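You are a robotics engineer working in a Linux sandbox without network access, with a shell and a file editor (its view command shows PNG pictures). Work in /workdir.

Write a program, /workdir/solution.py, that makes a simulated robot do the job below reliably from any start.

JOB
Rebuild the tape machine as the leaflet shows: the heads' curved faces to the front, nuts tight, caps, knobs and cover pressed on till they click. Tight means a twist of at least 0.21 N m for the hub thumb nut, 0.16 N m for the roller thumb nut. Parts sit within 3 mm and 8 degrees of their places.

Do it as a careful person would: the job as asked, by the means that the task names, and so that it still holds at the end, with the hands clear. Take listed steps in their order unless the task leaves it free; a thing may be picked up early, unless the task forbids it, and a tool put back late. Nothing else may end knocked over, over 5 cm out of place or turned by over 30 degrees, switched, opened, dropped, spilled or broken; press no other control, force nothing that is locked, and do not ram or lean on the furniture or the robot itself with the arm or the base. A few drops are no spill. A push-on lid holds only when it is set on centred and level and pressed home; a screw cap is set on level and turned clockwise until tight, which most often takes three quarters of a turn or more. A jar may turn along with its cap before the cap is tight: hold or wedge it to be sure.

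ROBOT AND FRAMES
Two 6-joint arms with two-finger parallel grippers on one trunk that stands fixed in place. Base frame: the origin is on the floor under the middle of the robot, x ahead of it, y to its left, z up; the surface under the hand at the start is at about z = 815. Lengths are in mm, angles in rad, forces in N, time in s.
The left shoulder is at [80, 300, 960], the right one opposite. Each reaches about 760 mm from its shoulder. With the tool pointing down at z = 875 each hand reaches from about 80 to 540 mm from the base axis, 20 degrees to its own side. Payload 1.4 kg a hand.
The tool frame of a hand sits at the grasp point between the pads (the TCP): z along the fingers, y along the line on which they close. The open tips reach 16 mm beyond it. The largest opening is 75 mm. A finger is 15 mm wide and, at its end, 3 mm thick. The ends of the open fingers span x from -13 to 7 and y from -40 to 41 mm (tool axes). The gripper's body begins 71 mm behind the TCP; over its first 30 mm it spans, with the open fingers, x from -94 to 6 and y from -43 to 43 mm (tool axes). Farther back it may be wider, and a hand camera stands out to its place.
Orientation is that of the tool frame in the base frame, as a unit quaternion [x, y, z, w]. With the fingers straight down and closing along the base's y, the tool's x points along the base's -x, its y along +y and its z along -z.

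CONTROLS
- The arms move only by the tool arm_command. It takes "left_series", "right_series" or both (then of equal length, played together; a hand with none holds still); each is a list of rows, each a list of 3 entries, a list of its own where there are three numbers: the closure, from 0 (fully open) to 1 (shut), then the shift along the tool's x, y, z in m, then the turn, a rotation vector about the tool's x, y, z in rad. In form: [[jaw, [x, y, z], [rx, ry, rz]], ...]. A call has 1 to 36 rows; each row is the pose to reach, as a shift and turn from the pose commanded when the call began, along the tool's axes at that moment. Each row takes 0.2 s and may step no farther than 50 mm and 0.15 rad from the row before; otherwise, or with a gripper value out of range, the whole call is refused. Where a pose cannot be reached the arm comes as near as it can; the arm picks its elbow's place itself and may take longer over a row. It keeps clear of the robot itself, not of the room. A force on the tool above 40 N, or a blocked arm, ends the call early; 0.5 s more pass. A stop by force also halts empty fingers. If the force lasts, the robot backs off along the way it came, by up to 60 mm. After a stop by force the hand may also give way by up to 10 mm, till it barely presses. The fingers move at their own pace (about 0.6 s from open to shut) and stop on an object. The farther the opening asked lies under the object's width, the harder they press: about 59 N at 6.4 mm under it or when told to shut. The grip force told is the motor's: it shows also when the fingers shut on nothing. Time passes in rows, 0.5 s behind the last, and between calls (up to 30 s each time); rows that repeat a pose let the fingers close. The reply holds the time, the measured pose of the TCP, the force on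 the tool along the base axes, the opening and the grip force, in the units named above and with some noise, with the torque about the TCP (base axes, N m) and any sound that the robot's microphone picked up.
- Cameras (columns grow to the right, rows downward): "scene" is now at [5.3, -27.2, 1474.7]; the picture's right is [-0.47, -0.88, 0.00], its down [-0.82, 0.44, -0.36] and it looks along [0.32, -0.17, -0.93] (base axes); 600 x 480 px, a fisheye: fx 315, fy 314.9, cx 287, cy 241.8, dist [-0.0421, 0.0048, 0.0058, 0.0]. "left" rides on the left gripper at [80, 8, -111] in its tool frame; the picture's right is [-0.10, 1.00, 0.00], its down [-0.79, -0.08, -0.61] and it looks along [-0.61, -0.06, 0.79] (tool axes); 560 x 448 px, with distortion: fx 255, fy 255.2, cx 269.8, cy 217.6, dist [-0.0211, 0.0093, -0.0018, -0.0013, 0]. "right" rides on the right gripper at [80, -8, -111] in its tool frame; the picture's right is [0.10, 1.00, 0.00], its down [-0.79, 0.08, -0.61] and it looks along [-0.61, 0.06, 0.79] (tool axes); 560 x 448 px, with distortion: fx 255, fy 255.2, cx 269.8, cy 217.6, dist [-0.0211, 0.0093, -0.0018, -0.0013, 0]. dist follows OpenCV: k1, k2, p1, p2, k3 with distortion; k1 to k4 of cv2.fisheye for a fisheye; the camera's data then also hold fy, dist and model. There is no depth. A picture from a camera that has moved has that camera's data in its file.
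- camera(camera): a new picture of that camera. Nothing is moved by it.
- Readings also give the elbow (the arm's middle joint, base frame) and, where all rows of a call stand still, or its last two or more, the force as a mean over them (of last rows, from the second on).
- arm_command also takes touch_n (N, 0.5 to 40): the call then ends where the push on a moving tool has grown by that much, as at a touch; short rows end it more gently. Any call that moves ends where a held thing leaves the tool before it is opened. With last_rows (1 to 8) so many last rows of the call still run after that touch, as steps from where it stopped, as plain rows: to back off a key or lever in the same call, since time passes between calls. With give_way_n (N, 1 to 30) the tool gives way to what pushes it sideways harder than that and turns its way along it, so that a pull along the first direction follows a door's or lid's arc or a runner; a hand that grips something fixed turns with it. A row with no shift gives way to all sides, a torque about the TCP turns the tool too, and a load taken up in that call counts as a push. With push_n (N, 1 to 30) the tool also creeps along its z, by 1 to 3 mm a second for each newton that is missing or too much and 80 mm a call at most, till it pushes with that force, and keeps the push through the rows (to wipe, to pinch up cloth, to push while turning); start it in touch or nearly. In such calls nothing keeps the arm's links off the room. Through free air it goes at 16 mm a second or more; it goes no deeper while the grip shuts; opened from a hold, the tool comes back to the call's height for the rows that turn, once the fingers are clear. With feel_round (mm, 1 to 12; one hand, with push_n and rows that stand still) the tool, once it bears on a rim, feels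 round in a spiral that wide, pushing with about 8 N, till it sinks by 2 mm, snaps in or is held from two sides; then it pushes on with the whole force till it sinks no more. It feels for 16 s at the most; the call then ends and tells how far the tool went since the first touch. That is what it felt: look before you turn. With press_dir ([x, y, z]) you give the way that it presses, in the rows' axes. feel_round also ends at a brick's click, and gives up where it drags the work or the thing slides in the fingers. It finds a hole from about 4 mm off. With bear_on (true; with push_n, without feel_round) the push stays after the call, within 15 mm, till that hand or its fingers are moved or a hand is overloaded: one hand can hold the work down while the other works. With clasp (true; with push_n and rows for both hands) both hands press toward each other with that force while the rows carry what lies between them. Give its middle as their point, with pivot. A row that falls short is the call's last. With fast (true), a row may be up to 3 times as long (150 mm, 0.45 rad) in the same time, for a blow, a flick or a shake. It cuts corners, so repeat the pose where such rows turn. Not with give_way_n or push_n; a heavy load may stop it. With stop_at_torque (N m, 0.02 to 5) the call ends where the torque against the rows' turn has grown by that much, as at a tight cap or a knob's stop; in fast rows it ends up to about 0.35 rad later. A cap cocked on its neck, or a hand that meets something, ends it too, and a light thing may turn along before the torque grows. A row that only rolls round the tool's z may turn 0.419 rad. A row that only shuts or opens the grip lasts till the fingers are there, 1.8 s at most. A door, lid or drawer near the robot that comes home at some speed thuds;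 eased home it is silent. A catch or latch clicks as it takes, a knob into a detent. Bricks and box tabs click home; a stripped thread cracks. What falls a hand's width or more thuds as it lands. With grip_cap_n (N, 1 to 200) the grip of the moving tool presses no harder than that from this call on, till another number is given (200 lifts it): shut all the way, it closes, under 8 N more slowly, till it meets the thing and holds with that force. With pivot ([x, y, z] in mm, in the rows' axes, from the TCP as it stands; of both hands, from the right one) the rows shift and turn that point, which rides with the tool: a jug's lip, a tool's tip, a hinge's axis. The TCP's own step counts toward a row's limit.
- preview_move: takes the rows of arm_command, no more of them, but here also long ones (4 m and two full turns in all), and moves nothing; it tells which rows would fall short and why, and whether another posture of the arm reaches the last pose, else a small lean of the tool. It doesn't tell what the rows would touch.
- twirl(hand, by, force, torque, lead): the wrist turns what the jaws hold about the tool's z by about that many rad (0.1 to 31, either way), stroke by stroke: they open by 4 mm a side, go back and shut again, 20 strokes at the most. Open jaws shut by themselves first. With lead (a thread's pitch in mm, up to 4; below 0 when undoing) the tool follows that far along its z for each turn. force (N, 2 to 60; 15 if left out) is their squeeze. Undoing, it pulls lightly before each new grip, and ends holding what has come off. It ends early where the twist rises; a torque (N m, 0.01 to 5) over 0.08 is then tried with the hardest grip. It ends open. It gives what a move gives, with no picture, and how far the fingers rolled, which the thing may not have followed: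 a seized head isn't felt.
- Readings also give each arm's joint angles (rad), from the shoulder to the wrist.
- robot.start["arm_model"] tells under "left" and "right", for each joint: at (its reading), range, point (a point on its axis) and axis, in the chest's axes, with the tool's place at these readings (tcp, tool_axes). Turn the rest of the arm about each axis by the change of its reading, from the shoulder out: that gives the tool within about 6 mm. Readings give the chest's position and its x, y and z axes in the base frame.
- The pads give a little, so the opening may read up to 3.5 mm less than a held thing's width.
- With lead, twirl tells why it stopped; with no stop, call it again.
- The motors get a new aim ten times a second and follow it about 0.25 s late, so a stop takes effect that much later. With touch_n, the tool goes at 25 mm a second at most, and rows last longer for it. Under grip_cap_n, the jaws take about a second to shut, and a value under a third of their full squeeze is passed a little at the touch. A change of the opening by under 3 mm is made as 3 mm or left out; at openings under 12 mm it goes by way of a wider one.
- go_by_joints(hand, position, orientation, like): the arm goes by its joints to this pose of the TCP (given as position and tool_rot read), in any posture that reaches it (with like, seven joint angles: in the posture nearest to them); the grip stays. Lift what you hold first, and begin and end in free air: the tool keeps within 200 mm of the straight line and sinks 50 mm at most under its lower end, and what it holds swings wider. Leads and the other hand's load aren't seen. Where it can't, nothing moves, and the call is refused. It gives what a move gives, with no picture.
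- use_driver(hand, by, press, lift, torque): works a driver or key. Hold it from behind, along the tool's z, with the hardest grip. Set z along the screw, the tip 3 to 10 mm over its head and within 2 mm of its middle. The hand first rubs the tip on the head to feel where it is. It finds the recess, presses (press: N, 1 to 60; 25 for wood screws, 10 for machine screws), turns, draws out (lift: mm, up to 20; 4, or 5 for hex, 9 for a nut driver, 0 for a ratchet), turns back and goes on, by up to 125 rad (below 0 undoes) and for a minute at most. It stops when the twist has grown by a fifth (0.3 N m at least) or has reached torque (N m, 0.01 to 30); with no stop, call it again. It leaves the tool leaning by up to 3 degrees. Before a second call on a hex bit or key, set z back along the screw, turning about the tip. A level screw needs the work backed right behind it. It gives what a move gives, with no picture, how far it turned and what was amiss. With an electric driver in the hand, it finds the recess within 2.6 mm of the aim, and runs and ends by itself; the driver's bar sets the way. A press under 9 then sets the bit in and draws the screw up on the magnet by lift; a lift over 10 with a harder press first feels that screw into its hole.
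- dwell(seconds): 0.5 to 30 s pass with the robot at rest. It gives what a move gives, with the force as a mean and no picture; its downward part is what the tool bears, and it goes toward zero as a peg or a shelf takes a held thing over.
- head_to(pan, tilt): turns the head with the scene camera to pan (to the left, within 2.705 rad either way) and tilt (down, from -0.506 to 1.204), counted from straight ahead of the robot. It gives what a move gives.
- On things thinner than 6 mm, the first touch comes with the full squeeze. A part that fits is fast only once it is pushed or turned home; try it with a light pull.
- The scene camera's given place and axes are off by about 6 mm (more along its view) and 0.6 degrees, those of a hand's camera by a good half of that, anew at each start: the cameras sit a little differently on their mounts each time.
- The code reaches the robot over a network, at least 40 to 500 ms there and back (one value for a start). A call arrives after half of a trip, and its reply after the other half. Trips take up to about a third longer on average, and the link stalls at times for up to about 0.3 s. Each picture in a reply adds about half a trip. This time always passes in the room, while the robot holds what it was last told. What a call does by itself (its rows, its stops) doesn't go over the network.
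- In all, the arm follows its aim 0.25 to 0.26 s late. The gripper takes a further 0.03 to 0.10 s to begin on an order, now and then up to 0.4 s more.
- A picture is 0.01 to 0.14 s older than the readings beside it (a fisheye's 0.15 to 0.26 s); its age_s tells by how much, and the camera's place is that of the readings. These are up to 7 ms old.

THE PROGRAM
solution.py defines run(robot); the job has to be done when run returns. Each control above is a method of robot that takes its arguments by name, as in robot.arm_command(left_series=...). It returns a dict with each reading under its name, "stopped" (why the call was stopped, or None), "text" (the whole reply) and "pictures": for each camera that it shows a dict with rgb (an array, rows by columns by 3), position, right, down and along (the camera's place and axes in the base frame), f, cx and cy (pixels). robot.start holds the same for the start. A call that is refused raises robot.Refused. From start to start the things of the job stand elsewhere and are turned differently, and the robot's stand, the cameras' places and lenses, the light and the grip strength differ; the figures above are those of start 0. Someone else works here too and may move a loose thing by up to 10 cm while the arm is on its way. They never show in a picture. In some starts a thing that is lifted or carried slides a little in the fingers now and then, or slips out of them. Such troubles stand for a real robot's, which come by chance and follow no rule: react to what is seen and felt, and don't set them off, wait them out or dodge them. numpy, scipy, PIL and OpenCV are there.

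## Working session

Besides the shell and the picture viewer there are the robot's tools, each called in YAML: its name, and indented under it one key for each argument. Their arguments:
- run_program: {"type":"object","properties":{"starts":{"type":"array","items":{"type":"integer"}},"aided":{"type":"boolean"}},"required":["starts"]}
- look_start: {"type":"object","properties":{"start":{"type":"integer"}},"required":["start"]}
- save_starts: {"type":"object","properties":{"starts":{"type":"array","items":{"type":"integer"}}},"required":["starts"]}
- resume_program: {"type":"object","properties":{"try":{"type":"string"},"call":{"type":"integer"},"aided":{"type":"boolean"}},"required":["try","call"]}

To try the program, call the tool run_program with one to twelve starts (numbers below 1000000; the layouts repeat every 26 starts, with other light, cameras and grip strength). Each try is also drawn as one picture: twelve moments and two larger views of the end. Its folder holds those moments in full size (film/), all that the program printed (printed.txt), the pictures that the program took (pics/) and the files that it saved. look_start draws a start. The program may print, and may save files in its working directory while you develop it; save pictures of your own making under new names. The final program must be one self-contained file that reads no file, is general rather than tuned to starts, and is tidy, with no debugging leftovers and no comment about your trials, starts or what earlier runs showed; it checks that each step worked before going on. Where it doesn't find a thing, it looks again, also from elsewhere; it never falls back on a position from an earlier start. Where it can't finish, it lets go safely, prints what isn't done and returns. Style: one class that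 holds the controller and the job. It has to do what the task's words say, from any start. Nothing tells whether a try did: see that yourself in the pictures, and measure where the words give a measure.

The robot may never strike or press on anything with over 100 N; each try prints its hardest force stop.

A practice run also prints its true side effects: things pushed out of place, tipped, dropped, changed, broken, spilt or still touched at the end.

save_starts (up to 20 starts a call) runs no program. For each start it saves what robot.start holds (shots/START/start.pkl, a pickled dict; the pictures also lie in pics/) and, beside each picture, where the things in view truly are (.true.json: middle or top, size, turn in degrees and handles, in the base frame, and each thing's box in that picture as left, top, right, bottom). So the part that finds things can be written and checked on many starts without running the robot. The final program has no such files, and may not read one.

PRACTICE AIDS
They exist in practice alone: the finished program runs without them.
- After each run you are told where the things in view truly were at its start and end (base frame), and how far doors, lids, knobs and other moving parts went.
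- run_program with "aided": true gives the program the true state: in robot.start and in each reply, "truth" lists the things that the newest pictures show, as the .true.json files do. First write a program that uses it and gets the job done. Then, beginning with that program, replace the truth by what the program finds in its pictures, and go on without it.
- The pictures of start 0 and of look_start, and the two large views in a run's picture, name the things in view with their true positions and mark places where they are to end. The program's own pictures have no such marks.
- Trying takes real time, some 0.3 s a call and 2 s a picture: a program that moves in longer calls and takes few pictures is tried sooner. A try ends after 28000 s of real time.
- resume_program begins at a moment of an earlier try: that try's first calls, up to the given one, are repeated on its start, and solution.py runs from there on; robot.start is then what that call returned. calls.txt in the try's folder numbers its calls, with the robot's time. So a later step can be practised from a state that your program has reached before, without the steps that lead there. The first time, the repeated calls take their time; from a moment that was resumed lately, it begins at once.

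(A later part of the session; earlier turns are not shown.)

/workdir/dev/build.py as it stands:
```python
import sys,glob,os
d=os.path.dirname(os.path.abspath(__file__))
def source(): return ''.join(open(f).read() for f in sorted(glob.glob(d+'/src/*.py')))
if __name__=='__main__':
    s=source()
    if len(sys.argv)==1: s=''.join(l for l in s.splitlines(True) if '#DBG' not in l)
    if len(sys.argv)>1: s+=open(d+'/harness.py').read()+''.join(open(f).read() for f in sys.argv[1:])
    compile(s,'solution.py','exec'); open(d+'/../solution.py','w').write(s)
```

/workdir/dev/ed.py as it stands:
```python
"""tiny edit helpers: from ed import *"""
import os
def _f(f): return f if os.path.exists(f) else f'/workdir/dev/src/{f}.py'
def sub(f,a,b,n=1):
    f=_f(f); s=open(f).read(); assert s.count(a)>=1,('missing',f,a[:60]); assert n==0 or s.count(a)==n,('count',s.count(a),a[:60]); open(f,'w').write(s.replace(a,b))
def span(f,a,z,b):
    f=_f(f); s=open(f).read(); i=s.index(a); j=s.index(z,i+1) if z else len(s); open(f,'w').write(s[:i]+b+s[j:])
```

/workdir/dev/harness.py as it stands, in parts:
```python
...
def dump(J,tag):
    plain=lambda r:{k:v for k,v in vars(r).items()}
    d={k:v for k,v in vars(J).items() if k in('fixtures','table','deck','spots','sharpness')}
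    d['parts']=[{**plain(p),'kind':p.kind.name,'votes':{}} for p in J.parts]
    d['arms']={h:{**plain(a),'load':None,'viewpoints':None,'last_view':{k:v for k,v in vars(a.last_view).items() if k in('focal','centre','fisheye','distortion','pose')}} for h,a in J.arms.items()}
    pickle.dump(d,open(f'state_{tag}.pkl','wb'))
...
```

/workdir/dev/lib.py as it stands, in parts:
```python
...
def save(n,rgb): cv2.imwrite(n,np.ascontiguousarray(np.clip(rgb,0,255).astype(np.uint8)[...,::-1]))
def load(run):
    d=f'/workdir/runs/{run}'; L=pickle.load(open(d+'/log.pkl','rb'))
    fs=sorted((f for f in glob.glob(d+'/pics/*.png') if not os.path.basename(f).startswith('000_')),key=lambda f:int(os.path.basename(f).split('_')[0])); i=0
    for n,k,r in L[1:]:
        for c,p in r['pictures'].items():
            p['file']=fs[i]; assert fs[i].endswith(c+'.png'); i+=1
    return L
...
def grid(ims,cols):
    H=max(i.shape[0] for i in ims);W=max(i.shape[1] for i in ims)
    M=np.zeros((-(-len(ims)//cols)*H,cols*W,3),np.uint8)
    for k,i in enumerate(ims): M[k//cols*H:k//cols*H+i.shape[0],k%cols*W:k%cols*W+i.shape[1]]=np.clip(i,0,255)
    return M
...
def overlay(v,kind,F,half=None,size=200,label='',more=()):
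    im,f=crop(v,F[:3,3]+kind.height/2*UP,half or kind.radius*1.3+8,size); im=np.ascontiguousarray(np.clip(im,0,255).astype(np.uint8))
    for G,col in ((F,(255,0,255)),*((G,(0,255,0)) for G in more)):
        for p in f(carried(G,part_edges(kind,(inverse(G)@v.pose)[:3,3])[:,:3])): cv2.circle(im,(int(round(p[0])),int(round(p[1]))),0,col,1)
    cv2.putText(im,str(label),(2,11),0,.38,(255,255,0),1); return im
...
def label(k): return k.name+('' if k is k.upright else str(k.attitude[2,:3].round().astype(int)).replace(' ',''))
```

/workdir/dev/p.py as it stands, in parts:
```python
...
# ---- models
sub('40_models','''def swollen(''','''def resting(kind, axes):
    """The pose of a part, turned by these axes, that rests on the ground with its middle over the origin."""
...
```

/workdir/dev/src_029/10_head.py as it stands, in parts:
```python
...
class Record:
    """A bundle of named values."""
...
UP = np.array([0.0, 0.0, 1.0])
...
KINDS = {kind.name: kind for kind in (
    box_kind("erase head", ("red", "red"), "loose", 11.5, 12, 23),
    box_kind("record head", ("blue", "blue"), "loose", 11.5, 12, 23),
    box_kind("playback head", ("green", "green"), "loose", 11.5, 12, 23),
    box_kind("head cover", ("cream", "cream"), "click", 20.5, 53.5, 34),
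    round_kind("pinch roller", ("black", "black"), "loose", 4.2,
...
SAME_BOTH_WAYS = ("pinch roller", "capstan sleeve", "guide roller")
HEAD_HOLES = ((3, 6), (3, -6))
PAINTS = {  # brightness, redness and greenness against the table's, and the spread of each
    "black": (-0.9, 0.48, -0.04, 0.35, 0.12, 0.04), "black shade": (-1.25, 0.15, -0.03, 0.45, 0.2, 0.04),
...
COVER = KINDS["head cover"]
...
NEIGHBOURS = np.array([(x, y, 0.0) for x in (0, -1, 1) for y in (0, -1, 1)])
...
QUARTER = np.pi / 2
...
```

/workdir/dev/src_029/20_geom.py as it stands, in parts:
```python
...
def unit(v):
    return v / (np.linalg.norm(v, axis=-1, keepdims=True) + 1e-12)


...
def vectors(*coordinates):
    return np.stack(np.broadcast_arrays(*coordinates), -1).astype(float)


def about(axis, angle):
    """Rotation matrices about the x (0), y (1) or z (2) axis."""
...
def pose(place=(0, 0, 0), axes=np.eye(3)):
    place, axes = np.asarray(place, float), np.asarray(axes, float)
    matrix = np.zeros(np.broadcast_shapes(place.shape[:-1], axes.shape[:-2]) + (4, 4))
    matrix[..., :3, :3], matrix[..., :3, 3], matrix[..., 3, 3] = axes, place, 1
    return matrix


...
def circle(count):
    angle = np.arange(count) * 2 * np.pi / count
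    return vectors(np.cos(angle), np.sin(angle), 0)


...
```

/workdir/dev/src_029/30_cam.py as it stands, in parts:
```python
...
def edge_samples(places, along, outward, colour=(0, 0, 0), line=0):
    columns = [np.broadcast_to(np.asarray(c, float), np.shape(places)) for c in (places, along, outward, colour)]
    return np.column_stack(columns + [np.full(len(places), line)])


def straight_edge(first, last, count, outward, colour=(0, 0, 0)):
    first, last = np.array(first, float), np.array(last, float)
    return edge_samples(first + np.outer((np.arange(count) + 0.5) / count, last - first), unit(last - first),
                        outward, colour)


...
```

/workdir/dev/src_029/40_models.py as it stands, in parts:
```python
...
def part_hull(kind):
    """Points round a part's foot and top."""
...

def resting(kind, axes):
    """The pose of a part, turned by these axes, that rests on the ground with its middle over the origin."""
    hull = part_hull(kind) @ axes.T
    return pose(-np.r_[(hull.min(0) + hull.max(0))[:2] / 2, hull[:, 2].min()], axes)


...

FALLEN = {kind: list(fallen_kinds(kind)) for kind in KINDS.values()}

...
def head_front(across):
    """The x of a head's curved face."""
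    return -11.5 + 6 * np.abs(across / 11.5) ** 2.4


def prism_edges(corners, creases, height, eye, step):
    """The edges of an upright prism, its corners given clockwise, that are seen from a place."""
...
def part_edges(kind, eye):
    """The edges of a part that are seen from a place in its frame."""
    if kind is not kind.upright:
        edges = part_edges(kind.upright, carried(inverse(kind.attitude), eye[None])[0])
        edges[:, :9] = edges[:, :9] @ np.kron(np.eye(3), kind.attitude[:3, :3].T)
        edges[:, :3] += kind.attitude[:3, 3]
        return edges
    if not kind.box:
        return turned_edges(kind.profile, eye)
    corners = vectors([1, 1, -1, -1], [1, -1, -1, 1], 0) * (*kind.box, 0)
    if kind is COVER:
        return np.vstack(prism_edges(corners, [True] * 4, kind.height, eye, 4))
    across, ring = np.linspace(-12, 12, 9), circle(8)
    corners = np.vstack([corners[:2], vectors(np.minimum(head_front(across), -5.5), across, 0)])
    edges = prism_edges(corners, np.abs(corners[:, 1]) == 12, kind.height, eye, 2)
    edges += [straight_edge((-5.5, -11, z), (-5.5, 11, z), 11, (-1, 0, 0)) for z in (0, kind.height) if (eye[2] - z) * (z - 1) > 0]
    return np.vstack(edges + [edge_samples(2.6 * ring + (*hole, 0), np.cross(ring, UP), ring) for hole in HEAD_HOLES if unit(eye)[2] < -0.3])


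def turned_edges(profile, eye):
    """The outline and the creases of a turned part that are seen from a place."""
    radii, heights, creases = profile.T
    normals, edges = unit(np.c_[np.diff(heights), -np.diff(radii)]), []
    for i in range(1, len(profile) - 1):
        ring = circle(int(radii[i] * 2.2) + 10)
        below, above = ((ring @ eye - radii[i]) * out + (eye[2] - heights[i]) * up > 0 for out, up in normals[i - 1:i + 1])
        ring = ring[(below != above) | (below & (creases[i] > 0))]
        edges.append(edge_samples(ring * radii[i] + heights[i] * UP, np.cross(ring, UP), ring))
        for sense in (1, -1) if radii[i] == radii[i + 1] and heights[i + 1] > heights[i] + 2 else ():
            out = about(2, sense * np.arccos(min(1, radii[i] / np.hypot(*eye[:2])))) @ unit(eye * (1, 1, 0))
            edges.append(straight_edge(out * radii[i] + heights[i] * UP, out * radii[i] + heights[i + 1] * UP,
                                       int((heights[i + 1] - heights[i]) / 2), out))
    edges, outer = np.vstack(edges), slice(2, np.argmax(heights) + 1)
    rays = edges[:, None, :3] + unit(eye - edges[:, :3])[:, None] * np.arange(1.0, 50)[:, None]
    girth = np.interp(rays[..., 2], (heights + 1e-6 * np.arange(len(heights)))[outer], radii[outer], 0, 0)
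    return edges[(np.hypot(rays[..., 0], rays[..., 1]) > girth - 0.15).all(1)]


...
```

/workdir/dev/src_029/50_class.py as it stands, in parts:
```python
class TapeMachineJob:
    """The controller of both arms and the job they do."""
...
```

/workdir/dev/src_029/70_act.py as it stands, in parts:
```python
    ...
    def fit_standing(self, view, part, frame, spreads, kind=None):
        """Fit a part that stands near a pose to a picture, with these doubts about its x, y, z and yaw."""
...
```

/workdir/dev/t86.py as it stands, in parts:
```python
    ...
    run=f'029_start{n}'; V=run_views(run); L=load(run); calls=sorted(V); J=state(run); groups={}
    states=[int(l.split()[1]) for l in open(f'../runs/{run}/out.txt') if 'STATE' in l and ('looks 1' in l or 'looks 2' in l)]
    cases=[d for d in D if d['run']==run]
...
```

```bash
cd /workdir/dev; export OMP_NUM_THREADS=1; sed -i 's/states=\[int(l.split()\[1\]) for/states=[int(l.split()[1])-1 for/' t86.py; python3 t86.py; python3 - <<'E'
from ed import *
sub('10_head',"HEAD_HOLES = ((3, 6), (3, -6))\n","HEAD_HOLES, HEAD_SEAM, COVER_WALL = ((3, 6), (3, -6)), 10.0, 3.0\n")
span('40_models','def resting(kind, axes):','FALLEN = ','''def turned_hull(kind, axes):
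    """Points round a part's outline when it is turned by these axes."""
    hull = part_hull(kind) if kind.box else np.vstack([circle(20) * radius + height * UP for radius, height, _ in kind.profile])
    return hull @ axes.T


def resting(kind, axes):
    """The pose of a part, turned by these axes, that rests on the ground with its middle over the origin."""
    hull = turned_hull(kind, axes)
    return pose(-np.r_[(hull.min(0) + hull.max(0))[:2] / 2, hull[:, 2].min()], axes)


def fallen_kinds(kind):
    """The ways in which a part may lie after a fall, each as a kind of its own.  One with a flange lies aslant."""
    rolls, slant = [1] if kind is COVER else range(4 if kind.box else 1), 0.23 * (kind.name == "hub adaptor")
    turns = [about(1, QUARTER + slant) @ about(2, roll * QUARTER) for roll in rolls] + [about(1, np.pi)] * (kind.name not in SAME_BOTH_WAYS)
    for axes in turns:
        deep, wide, height = np.ptp(turned_hull(kind, axes), axis=0) / (2, 2, 1)
        box = (deep, wide) if kind.box or axes[2, 2] > -0.5 else None
        waist = height / 2 if box and not kind.box else height - kind.floor
        yield Record(**{**vars(kind), "attitude": resting(kind, axes), "box": box, "radius": np.hypot(*box) if box else wide,
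                        "height": height, "waist": waist, "grip": 2 * wide, "floor": 0.0})


''')
span('40_models','''    if kind is COVER:
        return np.vstack(prism_edges''','def turned_edges','''    if kind is COVER:
        mouth = corners - np.sign(corners) * COVER_WALL
        return np.vstack(prism_edges(corners, [True] * 4, kind.height, eye, 4)
                         + [straight_edge(a, b, int(np.linalg.norm(a - b) / 4), -a - b) for a, b in zip(mouth, np.roll(mouth, 1, 0)) if eye[2] < 0])
    across, ring = np.linspace(-12, 12, 9), circle(12)
    corners = np.vstack([corners[:2], vectors(np.minimum(head_front(across), -5.5), across, 0)])
    edges = prism_edges(corners, np.abs(corners[:, 1]) == 12, kind.height, eye, 2)
    edges += [straight_edge((-5.5, -11, z), (-5.5, 11, z), 11, (-1, 0, 0)) for z in (0, kind.height) if (eye[2] - z) * (z - 1) > 0]
    for first, last in zip(corners[[-1, 0, 1]] + HEAD_SEAM * UP, corners[:3] + HEAD_SEAM * UP):
        if unit(eye - first) @ unit(np.cross(UP, last - first)) > 0.55:
            edges.append(straight_edge(first, last, 16, UP, (0.33, 0.33, 0.33), 1))
    return np.vstack(edges + [edge_samples(2.6 * ring + (*hole, 0), np.cross(ring, UP), ring) for hole in HEAD_HOLES if unit(eye)[2] < -0.3])


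''')
sub('30_cam','''def straight_edge(first, last, count, outward, colour=(0, 0, 0)):
    first, last = np.array(first, float), np.array(last, float)
    return edge_samples(first + np.outer((np.arange(count) + 0.5) / count, last - first), unit(last - first),
                        outward, colour)''','''def straight_edge(first, last, count, outward, colour=(0, 0, 0), line=0):
    first, last = np.array(first, float), np.array(last, float)
    return edge_samples(first + np.outer((np.arange(count) + 0.5) / count, last - first), unit(last - first),
                        outward, colour, line)''')
E
cat > t87.py <<'E'
"""fit every shape to the labelled close views"""
from lib import *
import sys
def fits_for(g):
    J=TapeMachineJob.__new__(TapeMachineJob); J.fixtures=g['fixtures']; J.parts=[]; k=KINDS[g['name']]; out=[]
    for w in g['views']:
        v=Record(**w); v.image=v.image.astype(np.float32); sp=(4,4,np.clip(v.doubt[2],.4,3),.15); row=[]
        for s in [k]+FALLEN[k]:
            f=max((J.fit_standing(v,None,pose(v.start[:3,3]+d,about(2,y)),sp,s) for y in np.arange(12 if s.box else 1)*np.pi/6 for d in (NEIGHBOURS[:1] if s.box else NEIGHBOURS*4)),key=lambda f:1.5*f.hits-.5*f.seen)
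            row.append((s,f))
        out.append((v,row))
    return out
def cls(s): return 0 if s is s.upright else 180 if s.attitude[2,2]<-.5 else 90
if __name__=='__main__':
    ims=[]; bad=0; ids=list(map(int,sys.argv[1:])) or range(len(glob.glob('cache/close*'))); R={}
    for i in ids:
        g=pickle.load(open(f'cache/close{i}.pkl','rb')); out=fits_for(g); t=90 if g['tilt'] in range(60,120) else 0 if g['tilt']<20 else 180
        H=np.array([[(f.hits,f.seen) for s,f in row] for v,row in out]); S=[s for s,f in out[0][1]]; W=(1.5*H[...,0]-.5*H[...,1]).sum(0); b=np.argmax(W)
        right=[j for j,s in enumerate(S) if cls(s)==t or t==180 and g['name'] in SAME_BOTH_WAYS and j==0]; r=max(right,key=lambda j:W[j]); o=max((j for j in range(len(S)) if j not in right),key=lambda j:W[j])
        R[i]=(g['name'],t,H,right)
        if W[r]-W[o]<6*len(out) or sys.argv[1:]: print(i,g['name'],t,g['up'],label(S[r]),H[:,r].tolist(),'vs',label(S[o]),H[:,o].tolist(),'BAD'*bool(W[o]>W[r]))
        bad+=W[o]>W[r]
        if sys.argv[1:]:
            for v,row in (out+out)[:2]: ims+=[overlay(v,row[j][0],row[j][1].pose,size=190,label=f'{i} '+label(S[j])[-7:]) for j in (r,o)]
    print('bad',bad,'of',len(ids))
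    if ims: save('m.png',grid(ims,8))
    else: pickle.dump(R,open('att.pkl','wb'))
E
time python3 t87.py
```

```text
122 Counter({('erase head', 90): 13, ('playback head', 90): 10, ('record head', 90): 7, ('playback head', 0): 5, ('hub adaptor', 103): 5, ('hub thumb nut', 0): 4, ('level knob', 0): 4, ('capstan sleeve', 90): 4, ('capstan sleeve', 0): 4, ('head cover', 180): 4, ('record head', 180): 4, ('roller cap', 180): 4, ('level knob', 180): 3, ('erase head', 0): 3, ('hub thumb nut', 180): 3, ('playback head', 180): 3, ('record head', 1): 2, ('erase head', 180): 2, ('roller thumb nut', 90): 2, ('reel table', 180): 2, ('reel table', 0): 2, ('pinch roller', 90): 2, ('roller cap', 90): 2, ('roller cap', 0): 2, ('erase head', 1): 2, ('roller thumb nut', 180): 2, ('capstan sleeve', 1): 2, ('record head', 179): 2, ('record head', 0): 2, ('head cover', 90): 2, ('hub adaptor', 0): 2, ('record head', 7): 1, ('level knob', 1): 1, ('pinch roller', 180): 1, ('playback head', 1): 1, ('guide roller', 0): 1, ('hub thumb nut', 90): 1, ('pinch roller', 0): 1, ('erase head', 179): 1, ('level knob', 90): 1, ('hub thumb nut', 1): 1, ('guide roller', 90): 1, ('guide roller', 180): 1})
2 record head 0 None record head [[63, 111]] vs record head[-100] [[70, 115]] BAD
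16 record head 90 [-0.  1.  0.] record head[010] [[114, 145], [80, 125]] vs record head [[99, 127], [89, 115]] BAD
21 roller cap 0 None roller cap [[43, 44]] vs roller cap[00-1] [[74, 94]] BAD
22 roller cap 0 None roller cap [[39, 44]] vs roller cap[00-1] [[70, 94]] BAD
28 erase head 0 None erase head [[96, 111]] vs erase head[010] [[103, 143]] 
37 head cover 180 [ 0. -0. -1.] head cover[00-1] [[37, 140], [41, 201]] vs head cover[010] [[9, 36], [32, 130]] BAD
58 erase head 90 [-0. -1.  0.] erase head[0-10] [[100, 145], [112, 145], [109, 145]] vs erase head [[103, 125], [72, 91], [105, 127]] 
61 record head 0 None record head [[76, 91]] vs record head[0-10] [[110, 143]] BAD
92 record head 180 None record head[00-1] [[62, 149], [130, 135]] vs record head [[80, 115], [105, 111]] BAD
108 playback head 90 [-0.  1.  0.] playback head[010] [[21, 88], [96, 145], [135, 169]] vs playback head [[28, 103], [98, 109], [101, 127]] 
bad 7 of 122
real	3m38.320s
user	3m31.854s
sys	0m0.361s
```

```bash
cd /workdir; ls dev | head -150; wc -l dev/src/*; ls runs | tail -15
```

```text
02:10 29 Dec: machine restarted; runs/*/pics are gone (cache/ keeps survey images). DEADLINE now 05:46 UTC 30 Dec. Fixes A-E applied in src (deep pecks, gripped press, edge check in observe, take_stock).
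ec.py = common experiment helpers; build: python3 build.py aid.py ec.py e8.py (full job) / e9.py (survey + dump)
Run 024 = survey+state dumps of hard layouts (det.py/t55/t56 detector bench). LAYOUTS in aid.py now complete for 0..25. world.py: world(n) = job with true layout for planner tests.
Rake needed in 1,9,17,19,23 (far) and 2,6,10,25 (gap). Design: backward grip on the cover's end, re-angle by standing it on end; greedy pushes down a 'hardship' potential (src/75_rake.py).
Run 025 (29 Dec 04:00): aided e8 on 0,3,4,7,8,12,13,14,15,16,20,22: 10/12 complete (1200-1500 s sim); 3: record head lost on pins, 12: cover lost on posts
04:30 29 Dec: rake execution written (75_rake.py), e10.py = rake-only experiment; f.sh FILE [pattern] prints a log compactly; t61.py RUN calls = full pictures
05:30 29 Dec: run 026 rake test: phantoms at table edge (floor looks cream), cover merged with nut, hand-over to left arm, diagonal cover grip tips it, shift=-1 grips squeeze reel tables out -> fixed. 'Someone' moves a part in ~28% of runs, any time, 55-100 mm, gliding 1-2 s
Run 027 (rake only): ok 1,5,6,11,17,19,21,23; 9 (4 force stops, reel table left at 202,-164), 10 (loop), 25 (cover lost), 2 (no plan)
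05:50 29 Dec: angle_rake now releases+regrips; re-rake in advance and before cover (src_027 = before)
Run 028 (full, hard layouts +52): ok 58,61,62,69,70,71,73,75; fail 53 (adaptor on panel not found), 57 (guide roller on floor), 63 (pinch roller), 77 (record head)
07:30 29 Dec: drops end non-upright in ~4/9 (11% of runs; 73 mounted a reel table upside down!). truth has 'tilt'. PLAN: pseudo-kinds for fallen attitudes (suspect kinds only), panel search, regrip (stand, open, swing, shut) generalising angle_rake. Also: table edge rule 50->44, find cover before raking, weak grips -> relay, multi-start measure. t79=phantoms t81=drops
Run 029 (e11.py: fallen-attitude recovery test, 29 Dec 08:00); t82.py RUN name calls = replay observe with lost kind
a.txt
aid.py
aid_old.py
att.pkl
b.txt
build.py
c.py
cache
cam.py
det.py
det0.pkl
det1.pkl
det_newa.pkl
det_newb.pkl
det_olda.pkl
det_oldb.pkl
e1.py
e10.py
e11.py
e2.py
e3.py
e4.py
e5.py
e6.py
e7.py
e8.py
e9.py
ec.py
ed.py
f.sh
fake.py
fallen.pkl
fk
g.sh
harness.py
kin.py
layouts.pkl
lib.py
m.png
m1.png
mont.py
o.sh
ov.py
p.py
pecks.pkl
show.py
simplan.py
src
src_023
src_024
src_025
src_026
src_027
src_028
src_029
src_v1
t1.py
t10.py
t11.py
t12.py
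t13.py
t14.py
t15.py
t16.py
t17.py
t18.py
t19.py
t2.py
t20.py
t21.py
t22.py
t23.py
t24.py
t25.py
t26.py
t27.py
t28.py
t3.py
t30.py
t31.py
t32.py
t33.py
t34.py
t35.py
t36.py
t37.py
t38.py
t39.py
t4.py
t40.py
t41.py
t42.py
t43.py
t44.py
t45.py
t46.py
t47.py
t48.py
t49.py
t5.py
t50.py
t51.py
t52.py
t53.py
t54.py
t55.py
t56.py
t57.py
t58.py
t59.py
t6.py
t60.py
t61.py
t62.py
t63.py
t7.py
t70.py
t71.py
t72.py
t73.py
t74.py
t75.py
t76.py
t77.py
t78.py
t79.py
t8.py
t80.py
t81.py
t82.py
t83.py
t84.py
t85.py
t86.py
t87.py
t9.py
tones.pkl
track.py
truth.py
views.py
world.py
   148 dev/src/10_head.py
   158 dev/src/20_geom.py
   171 dev/src/30_cam.py
   300 dev/src/40_models.py
   241 dev/src/45_find.py
   280 dev/src/50_class.py
   167 dev/src/55_see.py
   212 dev/src/60_plan.py
   457 dev/src/70_act.py
   171 dev/src/75_rake.py
   146 dev/src/80_job.py
  2451 total
028_start73
028_start75
028_start77
029_start0
029_start12
029_start13
029_start14
029_start15
029_start16
029_start20
029_start22
029_start3
029_start4
029_start7
029_start8
```

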